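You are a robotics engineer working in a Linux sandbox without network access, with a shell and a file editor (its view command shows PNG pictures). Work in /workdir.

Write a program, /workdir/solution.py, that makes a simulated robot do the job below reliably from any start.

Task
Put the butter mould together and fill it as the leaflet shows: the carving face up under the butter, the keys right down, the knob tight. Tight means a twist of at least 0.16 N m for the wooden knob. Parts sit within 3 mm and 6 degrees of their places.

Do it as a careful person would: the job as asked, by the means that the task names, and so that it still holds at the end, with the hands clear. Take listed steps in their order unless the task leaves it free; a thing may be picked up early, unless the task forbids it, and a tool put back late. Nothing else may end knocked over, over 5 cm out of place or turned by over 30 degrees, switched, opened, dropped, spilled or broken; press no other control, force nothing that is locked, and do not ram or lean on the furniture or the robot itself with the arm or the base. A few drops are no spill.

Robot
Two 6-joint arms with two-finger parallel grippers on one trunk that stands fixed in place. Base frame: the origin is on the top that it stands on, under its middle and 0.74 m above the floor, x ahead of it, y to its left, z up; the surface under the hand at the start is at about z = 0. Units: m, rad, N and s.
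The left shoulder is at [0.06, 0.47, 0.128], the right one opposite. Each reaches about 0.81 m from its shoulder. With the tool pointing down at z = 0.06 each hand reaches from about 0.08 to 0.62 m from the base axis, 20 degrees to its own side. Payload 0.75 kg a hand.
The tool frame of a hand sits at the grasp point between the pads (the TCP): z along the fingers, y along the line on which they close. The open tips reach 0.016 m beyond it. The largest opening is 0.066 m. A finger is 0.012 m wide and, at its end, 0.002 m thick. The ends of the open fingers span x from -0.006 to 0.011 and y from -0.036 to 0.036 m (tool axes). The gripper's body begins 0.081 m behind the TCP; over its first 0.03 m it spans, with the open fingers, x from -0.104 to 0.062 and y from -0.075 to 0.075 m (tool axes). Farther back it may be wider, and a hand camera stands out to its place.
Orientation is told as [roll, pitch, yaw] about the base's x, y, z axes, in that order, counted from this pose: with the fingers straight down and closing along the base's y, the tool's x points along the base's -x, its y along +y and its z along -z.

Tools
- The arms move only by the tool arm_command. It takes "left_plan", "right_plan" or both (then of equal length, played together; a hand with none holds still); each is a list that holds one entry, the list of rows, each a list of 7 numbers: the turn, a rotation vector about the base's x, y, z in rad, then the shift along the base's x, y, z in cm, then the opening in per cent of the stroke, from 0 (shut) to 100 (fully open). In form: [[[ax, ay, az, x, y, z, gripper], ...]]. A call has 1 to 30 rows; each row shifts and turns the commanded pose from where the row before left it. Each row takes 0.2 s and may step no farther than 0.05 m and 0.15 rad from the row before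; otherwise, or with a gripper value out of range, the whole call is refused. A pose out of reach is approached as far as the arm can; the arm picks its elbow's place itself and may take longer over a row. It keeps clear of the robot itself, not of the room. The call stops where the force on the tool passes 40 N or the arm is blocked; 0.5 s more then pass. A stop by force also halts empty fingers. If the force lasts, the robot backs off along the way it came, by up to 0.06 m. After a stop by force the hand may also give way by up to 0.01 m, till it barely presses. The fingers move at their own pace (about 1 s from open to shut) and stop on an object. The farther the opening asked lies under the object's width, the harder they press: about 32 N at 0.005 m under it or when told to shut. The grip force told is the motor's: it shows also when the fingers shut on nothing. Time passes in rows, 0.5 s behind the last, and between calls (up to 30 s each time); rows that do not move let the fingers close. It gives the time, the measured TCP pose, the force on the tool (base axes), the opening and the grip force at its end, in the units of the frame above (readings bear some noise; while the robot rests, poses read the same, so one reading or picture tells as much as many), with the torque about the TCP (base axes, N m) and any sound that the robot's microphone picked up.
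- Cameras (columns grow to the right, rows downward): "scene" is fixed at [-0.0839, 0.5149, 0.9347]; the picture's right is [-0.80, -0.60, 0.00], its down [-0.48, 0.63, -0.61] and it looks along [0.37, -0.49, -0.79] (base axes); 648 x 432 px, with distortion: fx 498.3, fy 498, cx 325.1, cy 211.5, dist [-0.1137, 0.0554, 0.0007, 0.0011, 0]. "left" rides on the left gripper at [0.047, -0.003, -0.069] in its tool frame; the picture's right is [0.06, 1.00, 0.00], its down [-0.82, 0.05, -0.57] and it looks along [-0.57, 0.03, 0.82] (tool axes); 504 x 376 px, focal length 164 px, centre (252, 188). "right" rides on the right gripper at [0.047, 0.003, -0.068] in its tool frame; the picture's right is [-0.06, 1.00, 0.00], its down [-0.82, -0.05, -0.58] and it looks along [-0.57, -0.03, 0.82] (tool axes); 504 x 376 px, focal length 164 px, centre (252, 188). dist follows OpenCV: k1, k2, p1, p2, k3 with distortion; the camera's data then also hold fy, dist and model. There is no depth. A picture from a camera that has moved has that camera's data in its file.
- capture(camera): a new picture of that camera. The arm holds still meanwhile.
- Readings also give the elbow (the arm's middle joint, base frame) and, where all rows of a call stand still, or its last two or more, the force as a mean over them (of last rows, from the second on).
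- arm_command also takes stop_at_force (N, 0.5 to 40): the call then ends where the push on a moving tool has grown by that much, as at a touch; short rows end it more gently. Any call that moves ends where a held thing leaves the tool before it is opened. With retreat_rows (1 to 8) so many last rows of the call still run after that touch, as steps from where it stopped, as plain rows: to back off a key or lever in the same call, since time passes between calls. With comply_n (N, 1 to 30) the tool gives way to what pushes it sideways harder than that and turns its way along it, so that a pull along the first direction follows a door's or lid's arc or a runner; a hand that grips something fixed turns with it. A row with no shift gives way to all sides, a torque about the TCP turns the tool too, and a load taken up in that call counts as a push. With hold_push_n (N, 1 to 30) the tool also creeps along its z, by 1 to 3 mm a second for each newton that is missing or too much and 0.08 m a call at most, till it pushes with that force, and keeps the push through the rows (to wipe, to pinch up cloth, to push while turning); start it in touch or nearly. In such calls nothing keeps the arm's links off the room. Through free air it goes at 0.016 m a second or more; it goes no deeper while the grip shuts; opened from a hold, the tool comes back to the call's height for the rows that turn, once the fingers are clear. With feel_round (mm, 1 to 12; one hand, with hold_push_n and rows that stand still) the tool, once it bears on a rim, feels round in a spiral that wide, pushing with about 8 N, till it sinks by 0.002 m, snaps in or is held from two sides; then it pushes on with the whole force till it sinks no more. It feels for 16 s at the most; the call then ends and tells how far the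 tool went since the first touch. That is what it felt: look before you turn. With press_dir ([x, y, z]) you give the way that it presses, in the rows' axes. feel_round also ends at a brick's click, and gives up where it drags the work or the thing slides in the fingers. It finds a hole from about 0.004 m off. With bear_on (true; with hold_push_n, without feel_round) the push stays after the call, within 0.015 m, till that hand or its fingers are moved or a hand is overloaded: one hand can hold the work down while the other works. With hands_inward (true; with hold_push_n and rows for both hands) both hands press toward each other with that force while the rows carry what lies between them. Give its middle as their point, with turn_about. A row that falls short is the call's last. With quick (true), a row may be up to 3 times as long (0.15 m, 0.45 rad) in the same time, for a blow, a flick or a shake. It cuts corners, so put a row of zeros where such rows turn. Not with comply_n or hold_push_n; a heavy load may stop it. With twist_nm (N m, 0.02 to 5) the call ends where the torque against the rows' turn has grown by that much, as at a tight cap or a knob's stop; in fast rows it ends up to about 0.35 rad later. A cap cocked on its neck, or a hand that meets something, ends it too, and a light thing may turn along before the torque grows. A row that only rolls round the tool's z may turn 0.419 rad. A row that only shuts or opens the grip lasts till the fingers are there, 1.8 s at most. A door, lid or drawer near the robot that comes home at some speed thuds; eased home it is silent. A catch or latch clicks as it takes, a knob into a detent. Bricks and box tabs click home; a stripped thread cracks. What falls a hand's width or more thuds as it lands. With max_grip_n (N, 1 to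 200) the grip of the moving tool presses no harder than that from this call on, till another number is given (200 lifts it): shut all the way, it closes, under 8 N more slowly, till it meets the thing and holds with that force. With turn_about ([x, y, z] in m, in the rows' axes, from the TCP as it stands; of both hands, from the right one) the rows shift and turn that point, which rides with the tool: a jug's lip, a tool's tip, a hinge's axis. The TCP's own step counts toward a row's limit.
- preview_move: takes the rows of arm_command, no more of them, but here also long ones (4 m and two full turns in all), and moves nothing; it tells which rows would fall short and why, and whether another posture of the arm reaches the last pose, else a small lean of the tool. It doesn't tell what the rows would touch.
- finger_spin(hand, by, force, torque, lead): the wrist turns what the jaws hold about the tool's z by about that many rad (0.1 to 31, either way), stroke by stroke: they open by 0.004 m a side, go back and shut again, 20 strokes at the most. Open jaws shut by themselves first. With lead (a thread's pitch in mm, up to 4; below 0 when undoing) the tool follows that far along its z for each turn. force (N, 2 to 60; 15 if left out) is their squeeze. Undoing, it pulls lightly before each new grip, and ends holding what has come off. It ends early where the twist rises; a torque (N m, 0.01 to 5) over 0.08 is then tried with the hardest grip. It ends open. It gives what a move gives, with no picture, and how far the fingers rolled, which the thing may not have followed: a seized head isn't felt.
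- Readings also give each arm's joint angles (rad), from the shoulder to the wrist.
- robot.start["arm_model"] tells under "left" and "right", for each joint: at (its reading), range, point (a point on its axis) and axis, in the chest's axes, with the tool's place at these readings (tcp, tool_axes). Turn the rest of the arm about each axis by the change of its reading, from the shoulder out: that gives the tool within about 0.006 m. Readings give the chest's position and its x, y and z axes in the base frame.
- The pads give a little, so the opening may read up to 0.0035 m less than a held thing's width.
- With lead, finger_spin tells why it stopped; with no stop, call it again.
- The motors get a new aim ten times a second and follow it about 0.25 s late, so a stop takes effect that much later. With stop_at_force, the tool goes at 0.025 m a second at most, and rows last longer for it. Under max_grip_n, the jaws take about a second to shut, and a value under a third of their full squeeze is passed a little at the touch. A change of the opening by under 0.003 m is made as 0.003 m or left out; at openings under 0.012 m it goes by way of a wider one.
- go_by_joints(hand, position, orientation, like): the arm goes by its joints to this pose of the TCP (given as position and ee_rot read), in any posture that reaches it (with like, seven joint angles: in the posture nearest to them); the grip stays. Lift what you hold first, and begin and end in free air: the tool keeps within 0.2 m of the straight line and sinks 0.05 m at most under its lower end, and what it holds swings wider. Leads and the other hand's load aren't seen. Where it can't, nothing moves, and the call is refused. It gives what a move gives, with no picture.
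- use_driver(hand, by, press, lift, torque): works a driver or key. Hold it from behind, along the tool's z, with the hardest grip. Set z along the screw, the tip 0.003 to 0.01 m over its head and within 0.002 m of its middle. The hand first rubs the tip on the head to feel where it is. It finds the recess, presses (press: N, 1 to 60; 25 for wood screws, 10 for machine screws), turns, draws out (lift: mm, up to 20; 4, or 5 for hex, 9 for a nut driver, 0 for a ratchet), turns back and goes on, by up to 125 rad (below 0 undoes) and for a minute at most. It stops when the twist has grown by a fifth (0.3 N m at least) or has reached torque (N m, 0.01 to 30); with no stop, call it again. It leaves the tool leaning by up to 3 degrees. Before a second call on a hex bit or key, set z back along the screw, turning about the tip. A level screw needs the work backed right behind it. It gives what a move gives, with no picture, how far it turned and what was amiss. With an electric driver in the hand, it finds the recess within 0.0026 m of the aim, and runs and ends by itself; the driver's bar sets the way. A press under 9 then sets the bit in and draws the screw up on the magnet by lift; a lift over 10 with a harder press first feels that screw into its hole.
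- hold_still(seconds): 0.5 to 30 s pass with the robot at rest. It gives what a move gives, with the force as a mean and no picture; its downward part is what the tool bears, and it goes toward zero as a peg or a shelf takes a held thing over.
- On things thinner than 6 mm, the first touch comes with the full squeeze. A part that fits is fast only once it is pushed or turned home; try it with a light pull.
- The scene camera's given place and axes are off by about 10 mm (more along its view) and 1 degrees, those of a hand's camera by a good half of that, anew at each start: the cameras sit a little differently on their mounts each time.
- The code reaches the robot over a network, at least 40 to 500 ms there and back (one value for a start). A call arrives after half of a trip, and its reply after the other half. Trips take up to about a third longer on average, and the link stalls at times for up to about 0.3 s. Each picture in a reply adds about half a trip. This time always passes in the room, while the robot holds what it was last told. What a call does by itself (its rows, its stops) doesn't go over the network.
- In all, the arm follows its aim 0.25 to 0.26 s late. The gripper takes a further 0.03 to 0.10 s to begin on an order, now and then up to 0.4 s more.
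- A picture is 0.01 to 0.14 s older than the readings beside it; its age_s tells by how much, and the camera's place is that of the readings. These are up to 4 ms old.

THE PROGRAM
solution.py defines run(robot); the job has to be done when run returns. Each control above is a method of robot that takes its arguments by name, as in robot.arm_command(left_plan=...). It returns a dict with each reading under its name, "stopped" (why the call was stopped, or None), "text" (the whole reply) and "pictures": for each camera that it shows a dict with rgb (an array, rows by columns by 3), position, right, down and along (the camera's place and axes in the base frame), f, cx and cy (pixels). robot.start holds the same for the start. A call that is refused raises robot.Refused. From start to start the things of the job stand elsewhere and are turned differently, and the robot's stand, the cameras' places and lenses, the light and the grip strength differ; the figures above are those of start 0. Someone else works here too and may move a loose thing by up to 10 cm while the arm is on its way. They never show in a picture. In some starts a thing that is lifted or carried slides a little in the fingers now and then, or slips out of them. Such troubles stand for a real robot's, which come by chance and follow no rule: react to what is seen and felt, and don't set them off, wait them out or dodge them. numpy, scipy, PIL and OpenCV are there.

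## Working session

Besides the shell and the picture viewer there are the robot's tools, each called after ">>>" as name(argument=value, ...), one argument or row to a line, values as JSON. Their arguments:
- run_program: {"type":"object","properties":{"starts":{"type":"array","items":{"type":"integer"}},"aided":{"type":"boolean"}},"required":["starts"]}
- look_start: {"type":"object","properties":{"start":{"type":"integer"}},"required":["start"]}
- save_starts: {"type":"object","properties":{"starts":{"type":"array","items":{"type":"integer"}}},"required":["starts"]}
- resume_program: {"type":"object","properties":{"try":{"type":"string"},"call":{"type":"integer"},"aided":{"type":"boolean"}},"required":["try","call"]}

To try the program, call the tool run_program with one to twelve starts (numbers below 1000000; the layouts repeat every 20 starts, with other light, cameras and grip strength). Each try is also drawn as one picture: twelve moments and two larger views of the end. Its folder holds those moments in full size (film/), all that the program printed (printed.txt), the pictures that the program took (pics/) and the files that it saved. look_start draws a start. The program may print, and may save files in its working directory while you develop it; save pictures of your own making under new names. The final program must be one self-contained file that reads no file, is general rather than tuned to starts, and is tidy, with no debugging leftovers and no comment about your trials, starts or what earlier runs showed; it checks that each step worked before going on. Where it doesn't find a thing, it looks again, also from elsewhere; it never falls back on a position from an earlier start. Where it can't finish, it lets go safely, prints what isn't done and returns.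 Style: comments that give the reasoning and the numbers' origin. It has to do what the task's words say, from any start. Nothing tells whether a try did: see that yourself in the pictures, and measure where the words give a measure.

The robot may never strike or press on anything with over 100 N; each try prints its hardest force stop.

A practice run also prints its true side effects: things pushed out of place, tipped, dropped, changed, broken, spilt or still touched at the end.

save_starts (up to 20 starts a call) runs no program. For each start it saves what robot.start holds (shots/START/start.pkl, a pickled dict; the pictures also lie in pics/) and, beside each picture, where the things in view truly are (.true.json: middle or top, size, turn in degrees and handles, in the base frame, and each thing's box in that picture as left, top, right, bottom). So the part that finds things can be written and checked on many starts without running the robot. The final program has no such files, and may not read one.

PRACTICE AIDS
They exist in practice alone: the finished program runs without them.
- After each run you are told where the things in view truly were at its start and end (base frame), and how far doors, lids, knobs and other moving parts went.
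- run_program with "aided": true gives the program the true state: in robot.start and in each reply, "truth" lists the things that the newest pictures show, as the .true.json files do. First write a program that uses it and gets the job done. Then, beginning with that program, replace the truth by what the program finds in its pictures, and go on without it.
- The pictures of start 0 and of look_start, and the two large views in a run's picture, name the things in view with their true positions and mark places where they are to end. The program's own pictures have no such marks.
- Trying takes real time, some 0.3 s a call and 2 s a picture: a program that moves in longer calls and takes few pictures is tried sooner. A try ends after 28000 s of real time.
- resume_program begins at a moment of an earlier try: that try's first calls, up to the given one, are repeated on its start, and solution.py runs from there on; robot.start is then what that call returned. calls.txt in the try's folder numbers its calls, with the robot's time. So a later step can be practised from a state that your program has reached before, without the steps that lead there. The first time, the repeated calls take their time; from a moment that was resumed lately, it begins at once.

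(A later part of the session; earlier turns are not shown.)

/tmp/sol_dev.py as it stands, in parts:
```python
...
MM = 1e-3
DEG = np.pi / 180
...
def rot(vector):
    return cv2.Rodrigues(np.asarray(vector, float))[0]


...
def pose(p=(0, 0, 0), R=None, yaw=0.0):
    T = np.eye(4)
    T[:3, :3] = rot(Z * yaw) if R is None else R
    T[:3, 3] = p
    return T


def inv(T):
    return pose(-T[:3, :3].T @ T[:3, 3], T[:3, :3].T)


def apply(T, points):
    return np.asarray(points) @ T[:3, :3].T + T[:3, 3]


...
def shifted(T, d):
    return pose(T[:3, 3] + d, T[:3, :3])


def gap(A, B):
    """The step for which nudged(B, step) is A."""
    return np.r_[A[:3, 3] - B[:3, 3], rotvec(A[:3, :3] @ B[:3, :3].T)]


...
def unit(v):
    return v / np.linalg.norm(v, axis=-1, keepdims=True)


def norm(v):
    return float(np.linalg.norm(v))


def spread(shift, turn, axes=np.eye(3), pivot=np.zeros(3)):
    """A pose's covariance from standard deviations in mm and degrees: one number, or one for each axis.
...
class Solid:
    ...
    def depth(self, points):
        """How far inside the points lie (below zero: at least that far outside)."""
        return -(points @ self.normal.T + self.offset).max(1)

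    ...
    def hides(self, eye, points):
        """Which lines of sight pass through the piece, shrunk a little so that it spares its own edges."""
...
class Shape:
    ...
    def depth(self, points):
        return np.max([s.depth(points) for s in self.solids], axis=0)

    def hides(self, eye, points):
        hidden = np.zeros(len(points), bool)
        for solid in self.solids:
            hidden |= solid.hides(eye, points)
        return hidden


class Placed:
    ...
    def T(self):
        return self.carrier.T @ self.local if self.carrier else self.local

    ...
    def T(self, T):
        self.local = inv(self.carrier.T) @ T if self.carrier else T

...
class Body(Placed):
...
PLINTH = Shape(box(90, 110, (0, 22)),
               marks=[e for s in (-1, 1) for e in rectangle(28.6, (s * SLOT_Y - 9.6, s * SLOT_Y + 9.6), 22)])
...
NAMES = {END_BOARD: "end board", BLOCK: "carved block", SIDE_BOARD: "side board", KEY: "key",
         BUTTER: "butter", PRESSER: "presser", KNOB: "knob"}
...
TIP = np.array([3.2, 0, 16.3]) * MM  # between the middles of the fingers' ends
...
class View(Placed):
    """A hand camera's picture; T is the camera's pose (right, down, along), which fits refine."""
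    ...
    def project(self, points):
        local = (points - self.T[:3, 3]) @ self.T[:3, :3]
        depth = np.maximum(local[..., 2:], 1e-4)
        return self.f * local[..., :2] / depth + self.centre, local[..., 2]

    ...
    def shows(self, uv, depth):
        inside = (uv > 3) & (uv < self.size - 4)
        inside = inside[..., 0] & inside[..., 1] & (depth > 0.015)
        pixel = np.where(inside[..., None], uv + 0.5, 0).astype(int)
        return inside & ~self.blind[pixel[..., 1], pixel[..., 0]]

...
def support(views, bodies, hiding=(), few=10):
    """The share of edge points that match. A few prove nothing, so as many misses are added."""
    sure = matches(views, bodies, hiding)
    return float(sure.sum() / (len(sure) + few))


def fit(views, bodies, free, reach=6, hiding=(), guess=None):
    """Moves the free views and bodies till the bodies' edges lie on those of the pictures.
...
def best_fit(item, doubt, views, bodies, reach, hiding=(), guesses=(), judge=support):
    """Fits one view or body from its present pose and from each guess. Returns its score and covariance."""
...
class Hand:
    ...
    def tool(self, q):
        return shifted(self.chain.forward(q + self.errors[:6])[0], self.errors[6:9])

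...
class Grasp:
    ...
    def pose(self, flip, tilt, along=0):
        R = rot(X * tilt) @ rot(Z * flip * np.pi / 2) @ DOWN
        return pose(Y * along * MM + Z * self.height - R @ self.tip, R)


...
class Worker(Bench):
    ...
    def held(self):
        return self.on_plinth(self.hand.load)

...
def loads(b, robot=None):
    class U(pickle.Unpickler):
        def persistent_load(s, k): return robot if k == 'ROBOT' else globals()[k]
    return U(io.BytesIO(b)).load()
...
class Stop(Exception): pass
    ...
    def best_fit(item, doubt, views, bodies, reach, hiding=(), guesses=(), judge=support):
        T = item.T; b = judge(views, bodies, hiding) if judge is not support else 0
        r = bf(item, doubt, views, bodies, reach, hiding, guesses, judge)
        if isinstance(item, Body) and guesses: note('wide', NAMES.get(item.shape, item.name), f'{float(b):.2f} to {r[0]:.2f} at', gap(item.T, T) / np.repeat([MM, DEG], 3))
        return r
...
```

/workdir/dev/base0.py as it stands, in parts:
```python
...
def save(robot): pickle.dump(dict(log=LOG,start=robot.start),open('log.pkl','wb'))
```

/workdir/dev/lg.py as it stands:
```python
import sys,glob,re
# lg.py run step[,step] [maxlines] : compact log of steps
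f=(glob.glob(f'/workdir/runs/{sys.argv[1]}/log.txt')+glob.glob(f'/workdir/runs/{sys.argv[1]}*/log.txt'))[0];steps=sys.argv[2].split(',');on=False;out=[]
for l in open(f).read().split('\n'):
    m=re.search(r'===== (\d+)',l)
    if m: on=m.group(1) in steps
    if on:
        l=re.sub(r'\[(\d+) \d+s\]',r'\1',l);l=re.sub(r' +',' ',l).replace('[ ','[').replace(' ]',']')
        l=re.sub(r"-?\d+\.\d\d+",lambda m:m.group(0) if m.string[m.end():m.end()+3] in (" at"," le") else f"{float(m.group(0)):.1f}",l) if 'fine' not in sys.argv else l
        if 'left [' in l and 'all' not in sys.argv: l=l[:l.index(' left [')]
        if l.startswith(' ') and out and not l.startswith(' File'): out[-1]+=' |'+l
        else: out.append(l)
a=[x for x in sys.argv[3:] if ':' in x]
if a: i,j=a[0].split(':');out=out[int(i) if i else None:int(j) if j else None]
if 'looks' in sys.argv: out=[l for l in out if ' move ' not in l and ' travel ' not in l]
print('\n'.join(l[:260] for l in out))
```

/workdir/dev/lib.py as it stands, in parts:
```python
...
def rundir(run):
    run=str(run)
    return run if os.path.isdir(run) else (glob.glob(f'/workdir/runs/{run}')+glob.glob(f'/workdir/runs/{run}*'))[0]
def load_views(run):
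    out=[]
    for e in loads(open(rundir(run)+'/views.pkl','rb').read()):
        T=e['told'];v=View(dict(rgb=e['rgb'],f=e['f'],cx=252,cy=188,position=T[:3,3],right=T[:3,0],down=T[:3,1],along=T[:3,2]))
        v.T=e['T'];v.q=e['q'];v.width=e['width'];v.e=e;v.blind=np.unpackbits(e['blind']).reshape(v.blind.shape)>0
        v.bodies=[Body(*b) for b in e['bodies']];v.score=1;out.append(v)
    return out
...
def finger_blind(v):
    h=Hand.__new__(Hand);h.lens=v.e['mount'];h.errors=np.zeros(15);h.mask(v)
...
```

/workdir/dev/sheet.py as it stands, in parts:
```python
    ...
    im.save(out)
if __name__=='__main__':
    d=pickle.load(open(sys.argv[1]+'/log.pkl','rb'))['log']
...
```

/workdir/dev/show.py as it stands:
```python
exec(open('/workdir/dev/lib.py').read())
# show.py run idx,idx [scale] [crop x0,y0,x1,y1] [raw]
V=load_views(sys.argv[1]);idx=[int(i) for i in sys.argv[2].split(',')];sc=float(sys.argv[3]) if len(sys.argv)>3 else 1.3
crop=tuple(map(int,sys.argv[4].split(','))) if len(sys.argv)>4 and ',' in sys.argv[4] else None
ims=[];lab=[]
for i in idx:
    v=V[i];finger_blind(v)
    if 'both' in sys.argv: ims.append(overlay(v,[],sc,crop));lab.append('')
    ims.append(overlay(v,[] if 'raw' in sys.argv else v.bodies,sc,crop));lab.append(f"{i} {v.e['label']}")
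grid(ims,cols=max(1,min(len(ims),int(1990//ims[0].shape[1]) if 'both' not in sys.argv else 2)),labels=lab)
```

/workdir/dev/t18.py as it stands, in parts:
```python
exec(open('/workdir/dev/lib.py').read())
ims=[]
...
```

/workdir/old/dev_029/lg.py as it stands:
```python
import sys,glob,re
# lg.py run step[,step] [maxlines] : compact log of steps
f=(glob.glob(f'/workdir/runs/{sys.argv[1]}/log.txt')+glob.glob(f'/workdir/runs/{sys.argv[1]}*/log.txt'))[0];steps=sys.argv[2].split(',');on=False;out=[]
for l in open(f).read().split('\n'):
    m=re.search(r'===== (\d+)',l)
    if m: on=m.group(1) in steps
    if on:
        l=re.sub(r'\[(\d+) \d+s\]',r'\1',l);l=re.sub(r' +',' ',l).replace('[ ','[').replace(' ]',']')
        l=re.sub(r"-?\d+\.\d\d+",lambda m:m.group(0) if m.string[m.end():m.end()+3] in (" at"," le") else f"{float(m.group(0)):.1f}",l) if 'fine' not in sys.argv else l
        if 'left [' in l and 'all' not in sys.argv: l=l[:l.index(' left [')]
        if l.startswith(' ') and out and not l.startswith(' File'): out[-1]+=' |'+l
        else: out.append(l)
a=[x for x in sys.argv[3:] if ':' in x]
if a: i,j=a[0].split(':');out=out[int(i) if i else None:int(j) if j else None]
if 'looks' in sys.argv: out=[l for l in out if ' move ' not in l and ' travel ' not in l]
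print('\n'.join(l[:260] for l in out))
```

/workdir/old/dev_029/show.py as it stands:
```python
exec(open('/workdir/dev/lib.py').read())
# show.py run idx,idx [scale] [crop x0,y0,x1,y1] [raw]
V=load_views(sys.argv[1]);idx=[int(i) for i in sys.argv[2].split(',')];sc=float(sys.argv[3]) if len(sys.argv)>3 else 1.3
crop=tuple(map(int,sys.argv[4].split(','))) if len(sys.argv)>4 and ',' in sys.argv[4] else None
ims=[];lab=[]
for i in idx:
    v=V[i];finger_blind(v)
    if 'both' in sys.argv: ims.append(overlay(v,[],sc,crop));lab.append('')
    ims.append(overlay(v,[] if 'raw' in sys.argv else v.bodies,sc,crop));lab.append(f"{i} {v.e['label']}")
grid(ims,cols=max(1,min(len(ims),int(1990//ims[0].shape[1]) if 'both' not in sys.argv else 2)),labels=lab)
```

```bash
cd /workdir; python3 dev/lg.py 030_start7 13 | cut -c1-190
```

```text
447 ===== 13 key
447 plan right key 1.3 0.0 z [0. 0.1 -1.] x [-0. -1. -0.1]
449 travel r off [0.7 -0.4 -1.4] [0.1 -0.2 -0.3] q2 2.4 tw 0.0 w 36.0
450 look#130 0.83 | key 0.65 at [-85.3 -349. -12.0] [-0.1 0.1 -0.1]
451 move r off [0.4 0.3 -0.2] [0.0 -0.2 -0.3] q2 2.5 tw -0.0 w 36.0
452 look#131 0.84 | key 0.70 at [-85.4 -348.7 -11.9] [-0.1 0.1 -0.2]
453 move r off [1.2 0.8 -0.7] [0.1 -0.2 0.1] q2 2.5 tw 0.0 w 36.0
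454 grip 0 -> 18.1 28.6
455 move r off [0.9 0.1 -0.5] [-0.2 -0.0 -0.1] q2 2.4 tw -0.0 w 18.1
456 true walnut [0.3, -0.4, 0.1] -90.0 1;
456 look#132 0.82 | load 0.69 at [-83.1 -349.1 22.4] [-0.4 -0.1 -0.3] tips [-0.2 1.0 57.9] [5.1 -0.2 -0.3]
458 travel r off [0.7 1.8 34.2] [4.3 -2.5 0.3] q2 1.6 tw -0.0 w 18.1
459 true walnut [0.3, -0.1, 0.2] 90.0 5;
459 look#133 0.77 | load 0.73 at [-54.2 -58.1 105.7] [4.3 -2.7 0.4] tips [-0.2 0.3 57.9] [5.1 -0.4 -0.4] | mould 0.83 at [-0.3 -2.7 0.1] | now [-54.1 -57.4 105.3] [4.2 -2.8 0.4] | en [-0.1 -
460 bring miss [1.0 -0.7 0.5] now [-55.2 -58.6 70.8] [0.0 0.1 -0.3] trim [0. 0. 0.]
461 true walnut [0.3, -0.1, 0.1] 89.0 0;
461 look#134 0.75 | load 0.76 at [-55.1 -58.7 70.7] [0.1 0.1 -0.2] tips [-0.2 0.3 57.9] [5.1 -0.4 -0.4] | mould 0.82 at [-0.3 -2.3 0.2] | now [-55.1 -58.7 70.0] [0. 0.0 -0.4] | en [-0.0 -0.1
462 bring miss [-0.3 -1.1 0.3] now [-54.0 -58.1 50.9] [0.3 -0.1 -0.2] trim [0. 0. 0.]
463 true walnut [0.3, -0.1, 0.1] 90.0 0;
463 look#135 0.74 | load 0.72 at [-52.5 -54.6 55.0] [2.9 -0.9 -0.1] tips [0.1 0.4 58.2] [7.3 -0.9 -0.6] | mould 0.78 at [-0.9 -2.1 0.2] | now [-52.6 -54.6 55.] [2.9 -1.0 0.0] | en [0.1 0.1 0
464 bring miss [0.7 -0.9 0.3] now [-50.1 -57.5 49.6] [0.1 -0.0 -0.0] trim [0. 0. 0.]
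465 bring miss [0.0 -1.1 0.1] now [-49.5 -57.4 47.3] [0.1 -0.2 0.0] trim [0. 0. 0.]
466 bring miss [0.6 -1.6 -1.7] now [-50.1 -56.9 46.7] [0.3 -0.1 0.0] trim [0.0 -0.6 0.1]
467 bring miss [0.7 -2.2 -3.7] now [-50.3 -56.2 46.2] [0.8 -0.2 0.1] trim [0.3 -1.6 -1.0]
468 true walnut [0.3, -0.1, 0.1] 90.0 3;
468 look#136 0.78 | load 0.72 at [-50.1 -57.8 44.5] [0.8 0.8 0.1] tips [-0.1 0.3 58.4] [7.3 -0.4 -0.8] | mould 0.83 at [-1.3 -2.6 0.1] | now [-49.9 -57.7 43.9] [0.7 0.8 0.2] | en [0.2 -0.1 0
469 bring miss [0.2 0.7 2.5] now [-49.7 -59.6 47.3] [-0.0 0.2 0.2] trim [0.3 -1.6 -1.0]
470 bring miss [-1.0 -0.0 1.2] now [-48.6 -58.8 46.1] [0.2 -0.2 -0.2] trim [0.3 -1.6 -1.0]
471 bring miss [0.1 0.3 0.0] now [-49.7 -59.1 44.8] [0.1 0.0 -0.2] trim [-0.2 -1.6 -0.3]
472 bring miss [0.0 0.0 -1.7] now [-49.7 -58.8 44.0] [0.3 -0.1 -0.1] trim [-0.2 -1.4 -0.2]
473 bring miss [0.3 -2.5 -3.4] now [-49.9 -56.3 43.2] [0.7 -0.4 0.1] trim [-0.2 -1.4 -0.2]
474 look#137 0.78 | load 0.68 at [-50.8 -56.6 42.9] [0.7 -0.3 0.3] tips [-0.1 0.3 58.4] [7.3 -0.4 -0.8] | mould 0.85 at [-0.8 -2.3 0.1] | now [-51.1 -57.0 41.8] [0.5 -0.5 0.2] | en [0.2 -0.1
475 bring miss [0.9 0.7 1.] now [-51.1 -60.6 48.4] [-0.2 0.0 0.1] trim [-0.2 -1.4 -0.2]
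476 bring miss [0.5 0.2 0.0] now [-50.7 -60.2 46.9] [0.0 -0.1 0.1] trim [-0.2 -1.4 -0.2]
477 bring miss [-0.5 -0.4 -0.2] now [-49.8 -59.5 44.5] [0.3 -0.2 0.1] trim [0.1 -1.3 -0.2]
478 bring miss [0.2 0.2 -0.8] now [-50.4 -60.1 42.6] [0.3 -0. -0.2] trim [-0.2 -1.5 -0.4]
479 bring miss [0.3 -1.7 -2.7] now [-50.5 -58.2 42.0] [0.6 -0.2 -0.0] trim [-0.2 -1.5 -0.4]
480 true walnut [0.3, -0.1, 0.1] 89.0 6;
480 look#138 0.81 | load 0.65 at [-50.0 -58.4 43.5] [0.8 -0.1 -0.1] tips [-0.1 0.4 58.4] [7.3 -0.4 -0.8] | mould 0.83 at [-1. -2.2 0.1] | now [-50.0 -58.7 42.5] [0.7 -0.2 -0.0] | en [0.1 -0.
481 bring miss [0.2 0.8 0.2] now [-50.2 -59.0 49.4] [0.4 0.0 -0.1] trim [-0.2 -1.5 -0.4]
482 bring miss [-0.2 -0.1 -0.3] now [-49.8 -58.1 47.4] [0.5 -0.1 -0.1] trim [-0.2 -1.5 -0.4]
483 bring miss [-0.5 0.9 1.2] now [-49.5 -59.0 43.4] [0. -0.2 -0.1] trim [-0.3 -1.5 -0.6]
484 bring miss [0.4 0.7 -1.4] now [-50.4 -58.9 43.4] [0. -0.1 -0.1] trim [-0.6 -1.0 0.2]
485 bring miss [0.9 -1.7 -2.7] now [-51.0 -56.4 42.3] [0.5 -0.2 0.0] trim [-0.6 -1.0 0.2]
486 look#139 0.80 | load 0.68 at [-50.4 -56. 42.4] [0.5 -0.6 0.1] tips [-0.0 0.7 58.7] [7.3 -0.9 -0.8] | mould 0.85 at [-0.7 -3.3 0.1] | now [-50.5 -55.1 41.5] [0.4 -0.7 0.1] | en [0.2 0.6 0
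487 bring miss [1.2 -1.1 0.4] now [-51.2 -58.6 49.1] [0.1 0.0 -0.0] trim [-0.6 -1.0 0.2]
488 bring miss [0.5 -0.5 -2.1] now [-50.5 -59.2 49.1] [0.0 -0.1 -0.0] trim [-0.6 -1.0 0.2]
489 bring miss [0.4 -0.0 0.7] now [-50.5 -59.6 43.8] [0.3 -0.1 0.0] trim [-0.3 -1.3 -1.1]
490 bring miss [0.7 0.1 0.2] now [-50.7 -59.8 41.8] [0.2 -0.1 0.1] trim [-0.1 -1.3 -0.7]
491 bring miss [1.0 -1.4 -1.7] now [-51.0 -58.3 41.1] [0.5 -0.2 0.2] trim [-0.1 -1.3 -0.7]
492 bring miss [0.9 -2.8 -3.6] now [-50.9 -56.9 40.5] [0.8 -0.2 0.1] trim [-0.1 -1.3 -0.7]
493 true walnut [0.3, -0.2, 0.1] 89.0 11;
493 look#140 0.81 | load 0.66 at [-50.6 -56.5 41.7] [1.2 -0.2 0.2] tips [-0.0 0.9 58.9] [7.5 -1.1 -0.9] | mould 0.83 at [-0.8 -2.5 0.2] | now [-50.7 -57.6 40.6] [1.1 -0.3 0.1] | en [0.2 -0.0
494 bring miss [-0.5 0.3 0.1] now [-49.5 -57.7 49.4] [-0.0 -0.1 -0.1] trim [-0.1 -1.3 -0.7]
495 bring miss [0.3 0.5 1.1] now [-50.3 -57.9 45.9] [0.1 -0.1 -0.0] trim [-0.1 -1.3 -0.7]
496 bring miss [0.2 -0.6 -0.8] now [-50.2 -56.8 45.3] [0.3 -0.0 -0.0] trim [0.1 -1.0 -0.0]
497 bring miss [-0.3 0.2 -0.4] now [-49.8 -57.5 42.4] [0.3 -0.1 -0.1] trim [0.2 -1.3 -0.5]
498 bring miss [-0.1 0.8 0.9] now [-49.9 -58.1 38.6] [0.4 -0.1 -0.1] trim [0.2 -1.3 -0.5]
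499 bring miss [-0.2 1.1 -0.6] now [-49.8 -58.4 37.6] [0.1 0.0 -0.1] trim [0.2 -1.3 -0.5]
500 true walnut [0.4, -0.1, 0.1] -90.0 0; walnut [0.3, -0.2, 0.1] 89.0 12;
500 look#141 0.80 | load 0.63 at [-50.7 -58.8 37.1] [-0.0 -0.1 0.2] tips [-0.4 1.0 58.9] [7.3 -1.2 -1.1] | mould 0.85 at [-0.3 -2.3 0.2] | now [-50.9 -59.2 36.2] [-0.1 -0.3 0.2] | en [0.3 -0
500 entered [0.2 0.5 -0.5]
501 bring miss [-0.8 -0.8 -0.5] now [-49.3 -57.8 32.8] [0.1 -0.1 -0.1] trim [0.2 0.5 -0.5]
502 bring miss [-0.5 -1.1 0.2] now [-49.6 -57.4 28.1] [0.1 -0.1 -0.1] trim [0.2 0.5 -0.5]
503 bring miss [-0.3 -0.5 0.1] now [-49.8 -58.1 24.2] [0.2 -0.1 -0.1] trim [0.2 0.5 -0.5]
504 bring miss [-0.1 -0.7 -0.1] now [-50.0 -57.9 20.4] [0.2 -0.1 -0.0] trim [0.2 0.5 -0.5]
505 bring miss [-0.7 -0.8 -0.3] now [-49.5 -57.8 16.6] [0.2 -0.1 -0.0] trim [0.2 0.5 -0.5]
506 bring miss [-0.5 -0.6 0.7] now [-49.6 -58.0 11.8] [0.1 -0.1 0.0] trim [0.2 0.5 -0.5]
507 bring miss [-0.6 -0.2 0.2] now [-49.5 -58.3 8.2] [0.2 -0.1 -0.1] trim [0.2 0.5 -0.5]
508 bring miss [-0.8 -0.0 -1.7] now [-49.4 -58.5 6.2] [0.0 -0.1 -0.1] trim [0.2 0.5 -0.5]
509 true walnut [0.3, -0.0, 0.1] 90.0 2; walnut [0.3, -0.2, 0.1] 89.0 21;
509 wide key 0.3 to 0.38 at [0.7 1.6 -1.1 6.6 -0.3 0.2]
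509 look#142 0.77 | load 0.38 at [-48.5 -57.1 6.2] [6.8 -0.4 0.1] tips [-0.1 -4.5 59.9] [14.0 -1.6 -1.3] | mould 0.82 at [0.4 -1.9 -0.0] | now [-49.0 -58.4 4.9] [6.6 -0.5 0.3] | en [-0.1 -0.
510 move r off [-0.0 0.2 0.1] [0.0 0.0 -0.1] q2 1.7 tw -0.0 w 18.1
511 grip 28 -> 28.0 0.1
512 move r off [-0.0 0.9 -1.3] [0.1 -0.1 -0.0] q2 1.6 tw -0.0 w 28.0
513 true walnut [0.3, -0.2, 0.1] 90.0 24;
513 look#143 0.78 | mould 0.78 at [-0.6 -1.6 0.1] | si [1.0 -0.4 0.2 -1.3 1.9 0.7] | si [1.2 0.0 0.0 0.0 0.7 0.1] | ke [-0. 0. 0. -0. 0. 0.] | ke [0. 0. 0. -0. -0. -0.] | ke [1.3 0.3 0.2 0.0
514 travel r off [-0.6 0.6 -0.5] [-0.0 0.2 -0.2] q2 1.3 tw -0.0 w 65.9
515 look#144 0.78 | mould 0.82 at [0.1 -1.6 0.1] | si [0.5 0.2 0.1 -0.2 0.6 0.2] | si [0.1 0.9 0.1 -0.3 -0.1 0.2] | ke [0.2 0.1 0.0 -0.9 0.4 0.0] | ke [-0.3 0.5 0.0 -2.0 0.0 -0.8] | ke [0.2 
515 wide key 274.7 to 292.53 at [-0.0 -6.9 -1.2 -9.5 -0.2 1.1]
515 TROUBLE the key is not in its seat
516 grip 76 -> 65.9 0.0
```

```bash
cd /workdir; grep -n "true" runs/030_start7/log.txt | sed -n '/\[46[0-9] /,/\[53[0-9] /p' | cut -c1-160; python3 dev/show.py 030_start7 134,138,139,140,141,142 3 150,90,360,300 both; python3 - <<'E'
from PIL import Image
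im=Image.open('/workdir/pics/a.png');print(im.size)
w,h=im.size;H=h//6
o=Image.new('RGB',(w*2,H*3))
o.paste(im.crop((0,0,w,3*H)),(0,0));o.paste(im.crop((0,3*H,w,6*H)),(w,0));o=o.resize((1800,int(1800*o.size[1]/o.size[0])));o.save('/workdir/pics/a.png')
E
```

```text
1013:[461 760s]    true walnut [0.28, -0.146, 0.127] 89.0 0;
1021:[463 762s]    true walnut [0.281, -0.146, 0.108] 90.0 0;
1032:[468 768s]    true walnut [0.284, -0.147, 0.1] 90.0 3;
1055:[480 782s]    true walnut [0.284, -0.149, 0.1] 89.0 6;
1079:[493 798s]    true walnut [0.283, -0.151, 0.099] 89.0 11;
1092:[500 807s]    true walnut [0.386, -0.146, 0.066] -90.0 0; walnut [0.284, -0.152, 0.096] 89.0 12;
1108:[509 818s]    true walnut [0.285, -0.026, 0.066] 90.0 2; walnut [0.285, -0.156, 0.068] 89.0 21;
1119:[513 824s]    true walnut [0.284, -0.161, 0.056] 90.0 24;
1169:[528 849s]    true walnut [0.283, -0.161, 0.088] 90.0 24;
1174:[530 854s]    true walnut [0.281, -0.147, 0.164] 89.0 5;
(1260, 3780)
```

View /workdir/pics/a.png

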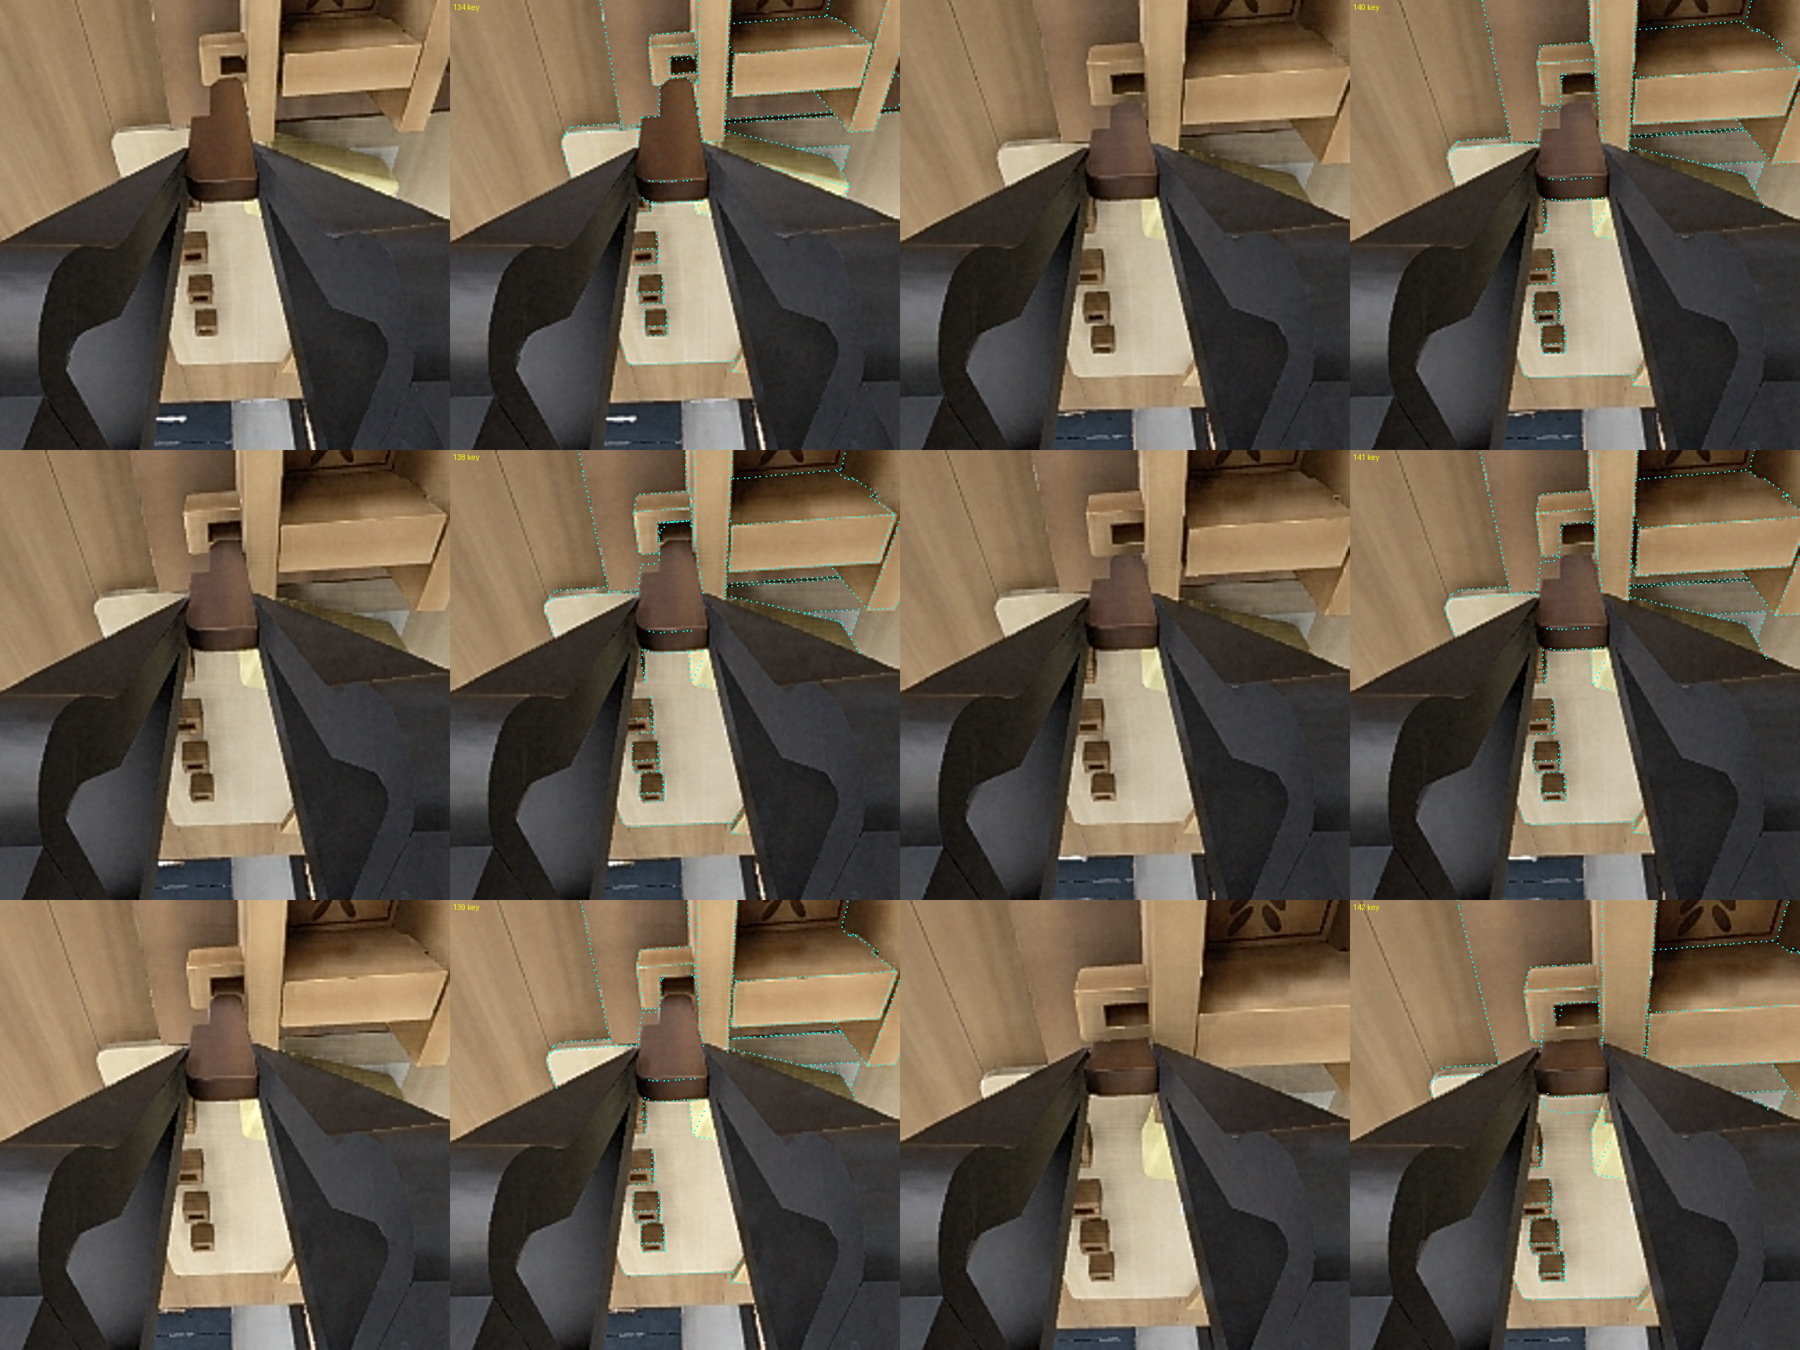

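```bash
cd /workdir; python3 - <<'E'
exec(open('/workdir/dev/lib.py').read())
V=load_views('030_start7')
print(V[138].e['truth'][:3]); print(V[138].e.keys())
import time
v=V[138];finger_blind(v);L=v.bodies[v.e['load']];others=[b for b,s in zip(v.bodies,v.e['seats']) if s is not None]
t=time.time();[support([v],[L],others) for _ in range(10)];print((time.time()-t)/10)
t=time.time();[fit([v],[L],{L:spread(.5,1)},6,others) for _ in range(10)];print((time.time()-t)/10)
for r in glob.glob('/workdir/runs/029*')+glob.glob('/workdir/runs/028*'):
    try:
        W=load_views(r);print(r,len(W),sum(w.e['load'] is not None for w in W),W[-1].e['truth'] is not None)
    except Exception as e: print(r,'ERR',repr(e)[:80])
E
```

```text
[{'name': 'mould plinth', 'centre': [0.335, -0.087, 0.011], 'size': [0.22, 0.18, 0.022], 'yaw': -90.0, 'tilt': 0, 'foot_top_z': [0.0, 0.022]}, {'name': 'end board', 'centre': [0.335, -0.146, 0.05], 'size': [0.018, 0.128, 0.07], 'yaw': -90.0, 'tilt': 1, 'foot_top_z': [0.013, 0.086]}, {'name': 'side board', 'centre': [0.37, -0.087, 0.054], 'size': [0.18, 0.012, 0.062], 'yaw': -90.0, 'tilt': 1, 'foot_top_z': [0.022, 0.085]}]
dict_keys(['rgb', 'T', 'told', 'q', 'f', 'blind', 'side', 'width', 'call', 'label', 'bodies', 'seats', 'load', 'hold', 'mount', 'lens', 'truth'])
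0.0014765501022338868
0.008859491348266602
/workdir/runs/029_start4 30 6 True
/workdir/runs/029_start2 85 52 True
/workdir/runs/029_start10 166 100 True
/workdir/runs/029_start6 158 89 True
/workdir/runs/029_start3 159 93 True
/workdir/runs/029_start11 150 84 True
/workdir/runs/029_start8 161 96 True
/workdir/runs/029_start0 27 5 True
/workdir/runs/029_start5 166 97 True
/workdir/runs/029_start7 134 80 True
/workdir/runs/029_start9 148 94 True
/workdir/runs/029_start15 154 89 True
/workdir/runs/028_start1 23 10 True
```

```bash
cd /workdir; cat > dev/holdset.py <<'E'
exec(open('/workdir/dev/lib.py').read())
TN={'end board':'end board','side board':'side board','key':'walnut key','carved block':'carved block','butter':'butter block','presser':'presser plate','knob':'wooden knob'}
def holdset(runs):
    seqs=[]
    for r in runs:
        V=load_views(r);last=None
        for i,v in enumerate(V):
            k=v.e['load']
            if k is None or v.e['truth'] is None: last=None;continue
            L=v.bodies[k];name=NAMES[L.shape];v.i=i;v.run=r.split('/')[-1];v.L=L;finger_blind(v)
            v.tool=v.T@inv(v.e['mount']);L.T=v.tool@v.e['hold']
            P=[t for t in v.e['truth'] if t['name']=='mould plinth'];P=P[0] if P else lastP;lastP=P
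            plinth=[b for b in v.bodies if b.shape is PLINTH][0]
            v.shift=np.array(P['centre'])-[0,0,.011]-plinth.T[:3,3];v.plinth=plinth
            v.fix=pose(np.array(P['centre'])-[0,0,.011],yaw=(P['yaw']+90)*DEG if abs(P['yaw']+90)>1.5 else 0)@inv(plinth.T)
            c=apply(v.fix@L.T,L.shape.centre);C=[t for t in v.e['truth'] if t['name']==TN[name]]
            v.true=min(C,key=lambda t:norm(np.array(t['centre'])-c)) if C else None
            if v.true and norm(np.array(v.true['centre'])-c)>0.03: v.true=None
            seats=v.e.get('seats')
            v.others=[b for j,b in enumerate(v.bodies) if j!=k and b.shape in NAMES and (seats[j] is not None if seats else norm((b.T-plinth.T)[:2,3])<0.09)]
            if last!=(k,v.e['side']): seqs.append([])
            last=(k,v.e['side']);seqs[-1].append(v)
    return seqs
def err(v,T):
    if v.true is None: return None
    A=v.fix@T;tilt=np.degrees(np.arccos(min(A[2,2],1)))
    return np.r_[(apply(A,v.L.shape.centre)-v.true['centre'])/MM,tilt-v.true['tilt']]
RUNS=sorted(glob.glob('/workdir/runs/029*')+glob.glob('/workdir/runs/030*'))
E
cat > dev/t19.py <<'E'
exec(open('/workdir/dev/holdset.py').read())
S=holdset(RUNS)
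for name in TN:
    E=[(v.run,v.i,err(v,v.L.T)) for s in S for v in s if NAMES[v.L.shape]==name and v.true and norm((v.L.T-v.plinth.T)[:2,3])<0.12]
    A=np.array([e[2] for e in E]);print(name,len(A),'mean',A.mean(0),'sd',A.std(0))
    for r,i,e in E:
        if abs(e[3])>2 or norm(e[:3]-np.median(A[:,:3],0))>2.8: print('    ',r,i,e)
E
time python3 dev/t19.py
```

```text
bash:  7197 Killed                     python3 dev/t19.py

real	6m49.312s
user	0m10.445s
sys	2m59.084s
```

```bash
cd /workdir; free -m; cat > dev/holdset.py <<'E'
exec(open('/workdir/dev/lib.py').read())
TN={'end board':'end board','side board':'side board','key':'walnut key','carved block':'carved block','butter':'butter block','presser':'presser plate','knob':'wooden knob'}
def mkview(e):
    T=e['told'];v=View(dict(rgb=e['rgb'],f=e['f'],cx=252,cy=188,position=T[:3,3],right=T[:3,0],down=T[:3,1],along=T[:3,2]))
    v.T=e['T'];v.q=e['q'];v.width=e['width'];v.e=e;v.bodies=[Body(*b) for b in e['bodies']];v.score=1;return v
def holdviews(runs,names=None):
    for r in runs:
        E=loads(open(rundir(r)+'/views.pkl','rb').read());last=None
        for i,e in enumerate(E):
            k=e['load']
            if k is None or e['truth'] is None: last=None;continue
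            name=NAMES[e['bodies'][k][0]]
            if names and name not in names: last=None;continue
            v=mkview(e);L=v.bodies[k];v.name=name;v.i=i;v.run=r.split('/')[-1];v.L=L;finger_blind(v)
            v.tool=v.T@inv(e['mount']);L.T=v.tool@e['hold']
            P=[t for t in e['truth'] if t['name']=='mould plinth'];P=P[0] if P else lastP;lastP=P
            plinth=[b for b in v.bodies if b.shape is PLINTH][0];v.plinth=plinth
            v.fix=pose(np.array(P['centre'])-[0,0,.011],yaw=(P['yaw']+90)*DEG if abs(P['yaw']+90)>1.5 else 0)@inv(plinth.T)
            c=apply(v.fix@L.T,L.shape.centre);C=[t for t in e['truth'] if t['name']==TN[name]]
            v.true=min(C,key=lambda t:norm(np.array(t['centre'])-c)) if C else None
            if v.true and norm(np.array(v.true['centre'])-c)>0.03: v.true=None
            seats=e.get('seats')
            v.others=[b for j,b in enumerate(v.bodies) if j!=k and b.shape in NAMES and (seats[j] is not None if seats else norm((b.T-plinth.T)[:2,3])<0.09)]
            v.first=last!=(k,e['side']);last=(k,e['side']);v.near=norm((L.T-plinth.T)[:2,3])<0.12
            yield v
def err(v,T):
    if v.true is None: return None
    A=v.fix@T;tilt=np.degrees(np.arccos(min(A[2,2],1)))
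    return np.r_[(apply(A,v.L.shape.centre)-v.true['centre'])/MM,tilt-v.true['tilt']]
RUNS=sorted(glob.glob('/workdir/runs/029*')+glob.glob('/workdir/runs/030*'))
def report(R,detail=True):
    for name in TN:
        E=[e for e in R if e[0]==name]
        if not E: continue
        A=np.array([e[3] for e in E]);print(name,len(A),'mean',A.mean(0),'sd',A.std(0))
        bad=[e for e in E if abs(e[3][3])>2.2 or norm(e[3][:3]-np.median(A[:,:3],0))>2.8]
        print('   bad',len(bad),*[f'{e[1][2:]}#{e[2]}{e[3].round(1)}' for e in bad[:14]*detail])
E
cat > dev/t19.py <<'E'
exec(open('/workdir/dev/holdset.py').read())
report([(v.name,v.run,v.i,err(v,v.L.T)) for v in holdviews(RUNS) if v.true and v.near])
E
time timeout 500 python3 dev/t19.py
```

```text
               total        used        free      shared  buff/cache   available
Mem:            3984         249        3830          13          56        3735
Swap:              0           0           0
end board 126 mean [-0.15 -0.39  0.33 -0.05] sd [0.42 0.59 0.35 0.71]
   bad 0
side board 250 mean [-1.09 -0.21 -0.54 -0.  ] sd [4.13 2.42 3.19 0.53]
   bad 21 9_start3#66[-2.7  7.2 -0.1  0.2] 9_start3#67[-2.8  4.   0.3 -0.2] 9_start3#68[-2.9  3.2 -0.3  0.5] 9_start3#69[-3.7  2.9 -0.4 -0.7] 9_start3#70[-3.1  1.8 -0.5 -0.6] 9_start3#71[-2.6  1.8 -0.3  0.1] 9_start3#76[-2.4  1.5 -1.7 -0.5] 9_start5#61[-14.8  -1.   -1.2  -0.5] 9_start5#66[-21.1  -7.    0.5  -0.3] 9_start5#67[-21.7  -7.    0.4  -0.6] 9_start5#68[-21.2  -7.2  -0.3  -1.5] 9_start5#69[-18.9 -12.3 -18.   -1.5] 9_start5#70[-19.8 -11.6 -17.5  -3. ] 9_start5#71[-19.5 -11.2 -18.4  -0.9]
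key 310 mean [-1.79  0.43 -0.06 -1.04] sd [6.01 2.58 1.23 3.58]
   bad 87 9_start10#76[0.3 0.  3.1 1. ] 9_start10#77[ 0.1 -0.7  3.4 -1.6] 9_start10#78[-0.1 -1.7  2.9  1.3] 9_start10#79[-0.3 -1.4  2.7  0. ] 9_start10#97[ 0.5  2.7 -2.3  1.8] 9_start15#80[-1.1 -1.8  0.   4.5] 9_start15#107[ 0.3 -1.4 -0.6 -2.9] 9_start15#108[-0.1 -1.7 -1.1 -2.4] 9_start15#109[-0.1 -1.9 -2.  -3.2] 9_start15#110[-0.  -1.1 -1.7 -3.8] 9_start15#111[-0.1 -0.9 -1.8 -4.9] 9_start3#82[-3.6  3.6  2.8 -0.2] 9_start3#83[-2.6  4.8 -0.6  0.5] 9_start3#84[-2.3  3.6 -1.3 -0.8]
carved block 73 mean [-0.24 -0.   -0.56 -0.08] sd [0.54 1.94 2.97 1.43]
   bad 22 9_start10#43[  0.7  -6.6 -12.4  -1.2] 9_start10#44[ -0.5  -4.1 -13.3  -1.3] 9_start10#45[  0.3  -3.8 -12.8  -0.8] 9_start3#41[-1.3  2.3 -1.7  2.7] 9_start3#42[-1.5  2.1 -1.4  2.3] 9_start3#44[-1.2  2.1 -1.6  1.9] 9_start3#45[-0.7  4.3 -0.  -0.3] 9_start3#46[-0.   4.5 -0.2 -0.9] 9_start5#45[ 0.  -1.4 -2.6 -5.5] 9_start5#46[ 0.3 -1.4 -4.8 -3. ] 9_start5#47[ 1.   1.7 -5.4 -2.1] 9_start6#46[-0.5  5.6 -6.6  1.5] 0_start7#45[-0.7  0.3 -1.1 -2.8] 0_start7#46[-1.3  1.7 -3.2 -1.4]
butter 43 mean [ 0.19  0.   -0.47 -2.76] sd [0.68 1.46 1.01 5.9 ]
   bad 15 9_start11#117[ 2.  -3.1  2.2 -1.3] 9_start15#120[ 0.4  1.  -0.3 -2.8] 9_start15#121[ 0.3  0.5 -0.1 -3. ] 9_start3#122[-0.8  2.8 -1.6 -0.9] 9_start3#123[-0.4  3.1 -1.5 -2.8] 9_start3#124[ 0.   3.  -1.4 -2.4] 9_start3#125[ -0.9  -0.3  -3.4 -28.3] 9_start6#119[ 0.4  0.9 -2.3 -3.3] 9_start6#120[ 0.9 -0.4 -1.5 -4.6] 9_start6#121[ 0.9 -0.4 -0.9 -4.8] 9_start6#122[ 0.8  0.1 -0.9 -5.8] 9_start7#115[ 0.9  0.9 -0.5 -2.7] 9_start8#127[ 0.7 -0.9  0.  -2.5] 9_start9#128[ 0.1 -1.   0.5 -6.8]
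presser 47 mean [-0.   -0.01  1.46 -2.14] sd [0.6  2.18 1.59 5.32]
   bad 16 9_start10#128[ 0.1  0.  -0.   2.9] 9_start3#130[-0.6  3.5  0.1  1. ] 9_start3#131[ -0.4   0.9  -0.1 -16.1] 9_start3#132[ -0.6 -10.8  -1.2  -9.2] 9_start3#133[ 0.4 -2.   5.1 -4.8] 9_start3#134[-0.5 -0.4  3.5 -4. ] 9_start3#135[-1.3 -1.3  5.   2.1] 9_start8#137[ 0.8 -3.5  2.3 -3.5] 9_start8#138[ 0.5 -2.6  1.6 -4.3] 9_start9#135[  0.2   1.4  -2.2 -21.5] 9_start9#136[  1.4   0.2  -2.9 -20.8] 9_start9#137[  0.8   2.3  -2.3 -13.5] 9_start9#138[ 2.   1.2 -1.8 -3.5] 0_start4#150[0.2 0.1 2.7 2.8]
knob 48 mean [ 0.19  0.34 -0.04 -0.22] sd [0.48 0.64 0.61 0.54]
   bad 1 9_start8#151[ 0.1  0.9 -1.  -2.8]
real	0m17.138s
user	0m18.435s
sys	0m1.180s
```

```bash
cd /workdir; cat > dev/t20.py <<'E'
exec(open('/workdir/dev/holdset.py').read())
SK={}
def skin(shape,n=1500):
    if shape not in SK:
        tri=np.vstack([s.hull.points[s.hull.simplices] for s in shape.solids]);nor=np.vstack([s.hull.equations[:,:3] for s in shape.solids])
        area=np.linalg.norm(np.cross(tri[:,1]-tri[:,0],tri[:,2]-tri[:,0]),axis=1);rng=np.random.default_rng(0)
        k=rng.choice(len(tri),n,p=area/area.sum());P=(tri[k]*rng.dirichlet([1,1,1],n)[...,None]).sum(1);N=nor[k]
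        ok=shape.depth(P+0.1*MM*N)<0;SK[shape]=P[ok],N[ok]
    return SK[shape]
def blotch(view,body,others,tau):
    P,N=skin(body.shape);eye=view.T[:3,3];T=body.T
    k=np.flatnonzero((unit(apply(inv(T),eye)-P)*N).sum(1)>0.1);W=apply(T,P[k]);uv,d=view.project(W);s=view.shows(uv,d)
    k,W,uv=k[s],W[s],uv[s]
    for o in (body,*others):
        if len(k): s=~o.hides(eye,W);k,W,uv=k[s],W[s],uv[s]
    if not len(k): return 1.
    if not hasattr(view,'tone'):
        mix=np.array([[1/3,1/3,1/3],[2,-2,0],[1,1,-2]],np.float32)
        view.tone=np.log(cv2.GaussianBlur(view.rgb.astype(np.float32),(0,0),0.7)+20)@mix.T
    c=view.tone[uv[:,1].round().astype(int),uv[:,0].round().astype(int)]
    face=(N[k].round()@[1,3,9]).astype(int)
    for f in np.unique(face): c[face==f]-=np.median(c[face==f],0)
    d2=(c**2).sum(1);return float((d2**2/(d2**2+tau**4)).mean())
def check(v,held,usual,P):
    load,others=v.L,v.others;load.T=held;tips=apply(v.tool,TIP);axes,pivot=held[:3,:3],tips-held[:3,3]
    def judge(*scene): return (support(*scene)-P['k']*blotch(v,load,others,P['tau'])) -(load.depth(tips[None])[0]<-2*MM)
    def turned(a): return pose(tips,rot(axes[:,0]*a*DEG))@pose(-tips)@held
    before=judge([v],[load],others)
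    doubt=spread([0.4,P['sy'],P['sz']],[P['sp'],0.7,0.7],axes,pivot)
    def j2(*s):
        g=gap(load.T@pose(apply(inv(held),tips)),pose(tips,axes));return judge(*s)-P['pen']*(norm(g[:3])/MM+norm(g[3:])/DEG*0.5)
    score=best_fit(load,doubt,[v],[load],P['reach'],others,[turned(a) for a in P['piv']],j2)[0];score=judge([v],[load],others)
    if score<usual-P['drop']:
        g=[load.T]+[shifted(held,axes@[0,y,z]*MM) for y in(-5,0,5) for z in(4,0,-4,-8,-12,-16)]+[turned(a) for a in range(-36,37,9)]
        load.T=held;best_fit(load,spread([0.5,6,8],[10,1,1],axes,pivot),[v],[load],8,others,g,lambda *s:judge(*s)*0.7+0.3*j2(*s));score=judge([v],[load],others)
    if score<before+P['acc']: load.T,score=held,before
    return load.T,score
BASE=dict(k=0,tau=.3,sy=.7,sz=.7,sp=2,reach=6,piv=[],drop=.12,acc=.015,pen=0)
def replay(names,variants,runs=RUNS):
    R=[[] for _ in variants];st=[None]*len(variants)
    for v in holdviews(runs,names):
        for n,var in enumerate(variants):
            if v.first: st[n]=(v.e['hold'],0.75)
            T,s=check(v,v.tool@st[n][0],st[n][1],{**BASE,**var});st[n]=(inv(v.tool)@T,s)
            if v.true and v.near: R[n].append((v.name,v.run,v.i,err(v,T),s))
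    for var,r in zip(variants,R): print('=====',var);report(r)
    return R
if __name__=='__main__':
    runs=[r for r in RUNS if not r.endswith(('029_start3','029_start5','029_start2'))]
    replay(['key'],[{},dict(piv=[-9,-6,-3,3,6,9]),dict(piv=[-9,-6,-3,3,6,9],k=1),dict(piv=[-9,-6,-3,3,6,9],k=1,pen=.004)],runs)
E
time timeout 570 python3 dev/t20.py
```

```text
===== {}
key 262 mean [ 0.01  0.56  0.09 -0.57] sd [0.49 1.35 1.1  1.71]
   bad 41 9_start10#76[0.3 0.  3.1 1. ] 9_start10#77[ 0.1 -0.7  3.4 -1.6] 9_start10#78[-0.1 -1.7  3.   1.1] 9_start10#79[-0.3 -1.4  2.7 -0.2] 9_start10#80[-0.4 -1.2  2.6  0.5] 9_start10#81[ 0.  -2.8  1.9  3.8] 9_start10#97[ 0.5  2.7 -2.3  1.8] 9_start15#107[ 0.3 -1.4 -0.6 -2.9] 9_start15#108[ 0.1 -0.8 -0.8 -3.3] 9_start6#101[ 0.1 -1.   0.4  3.3] 9_start7#76[ 0.  -1.6  2.4  0.9] 9_start7#85[-0.6 -0.8  2.5 -0.3] 9_start8#89[-0.1 -3.4  1.5 -0.6] 9_start9#92[-0.2  0.1 -0.8 -2.7]
===== {'piv': [-9, -6, -3, 3, 6, 9]}
key 262 mean [ 0.02  0.59 -0.03 -0.59] sd [0.49 1.35 1.05 1.63]
   bad 39 9_start10#97[ 0.5  2.7 -2.3  1.8] 9_start15#80[-0.9 -1.1  0.4  2.3] 9_start15#107[ 0.4 -1.1 -0.8 -2.9] 9_start15#108[-0.1 -1.6 -1.3 -2.2] 9_start6#101[ 0.1 -1.   0.4  3.3] 9_start7#76[ 0.  -1.6  2.3  0.9] 9_start7#85[-0.6 -0.8  2.5 -0.3] 9_start8#89[-0.1 -3.4  1.5 -0.6] 9_start9#92[-0.2  0.1 -0.8 -2.7] 9_start9#93[ 0.2  0.4 -0.6 -2.9] 9_start9#94[ 0.5  0.9 -0.5 -2.4] 9_start9#95[-0.8  1.4 -0.8 -2.5] 9_start9#96[-0.2  1.3 -1.  -2.9] 9_start9#116[ 0.2 -0.1 -1.2 -2.3]
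===== {'piv': [-9, -6, -3, 3, 6, 9], 'k': 1}
key 262 mean [ 0.07  0.67 -0.32 -0.17] sd [0.45 1.06 1.33 0.95]
   bad 28 9_start10#76[0.3 0.5 2.8 1.3] 9_start10#77[ 0.1 -0.2  3.1 -1.3] 9_start10#78[-0.1 -1.4  2.8  1.5] 9_start10#79[-0.3  0.7  2.8 -2.9] 9_start10#80[-0.5  2.3  2.6  0.9] 9_start10#81[0.3 2.1 2.7 1.3] 9_start15#80[-1.1 -1.8  0.1  4.2] 9_start15#106[ 0.   2.1 -3.1  0.5] 9_start15#107[ 0.5  2.3 -3.3 -1. ] 9_start15#108[ 0.3  2.8 -3.5 -1.3] 9_start15#109[ 0.4  3.2 -3.9  1.2] 9_start15#110[ 0.4  2.6 -3.3 -0.7] 9_start15#111[ 0.3  2.8 -3.6 -1.8] 9_start15#112[-0.1  2.7 -3.6 -1.3]
===== {'piv': [-9, -6, -3, 3, 6, 9], 'k': 1, 'pen': 0.004}
key 262 mean [ 0.07  0.67 -0.32 -0.18] sd [0.46 1.06 1.33 0.95]
   bad 29 9_start10#76[0.3 0.5 2.8 1.3] 9_start10#77[ 0.1 -0.2  3.1 -1.3] 9_start10#78[-0.1 -1.4  2.8  1.5] 9_start10#79[-0.3  0.7  2.8 -2.9] 9_start10#80[-0.5  2.3  2.6  0.9] 9_start10#81[0.3 2.1 2.7 1.3] 9_start10#112[-0.6 -1.9 -1.4 -0.8] 9_start15#80[-1.1 -1.8  0.1  4.2] 9_start15#106[ 0.   2.1 -3.1  0.5] 9_start15#107[ 0.5  2.3 -3.3 -1. ] 9_start15#108[ 0.3  2.8 -3.5 -1.3] 9_start15#109[ 0.4  3.2 -3.9  1.2] 9_start15#110[ 0.4  2.6 -3.3 -0.7] 9_start15#111[ 0.3  2.8 -3.6 -1.8]
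real	2m39.190s
user	2m42.661s
sys	0m0.839s
```

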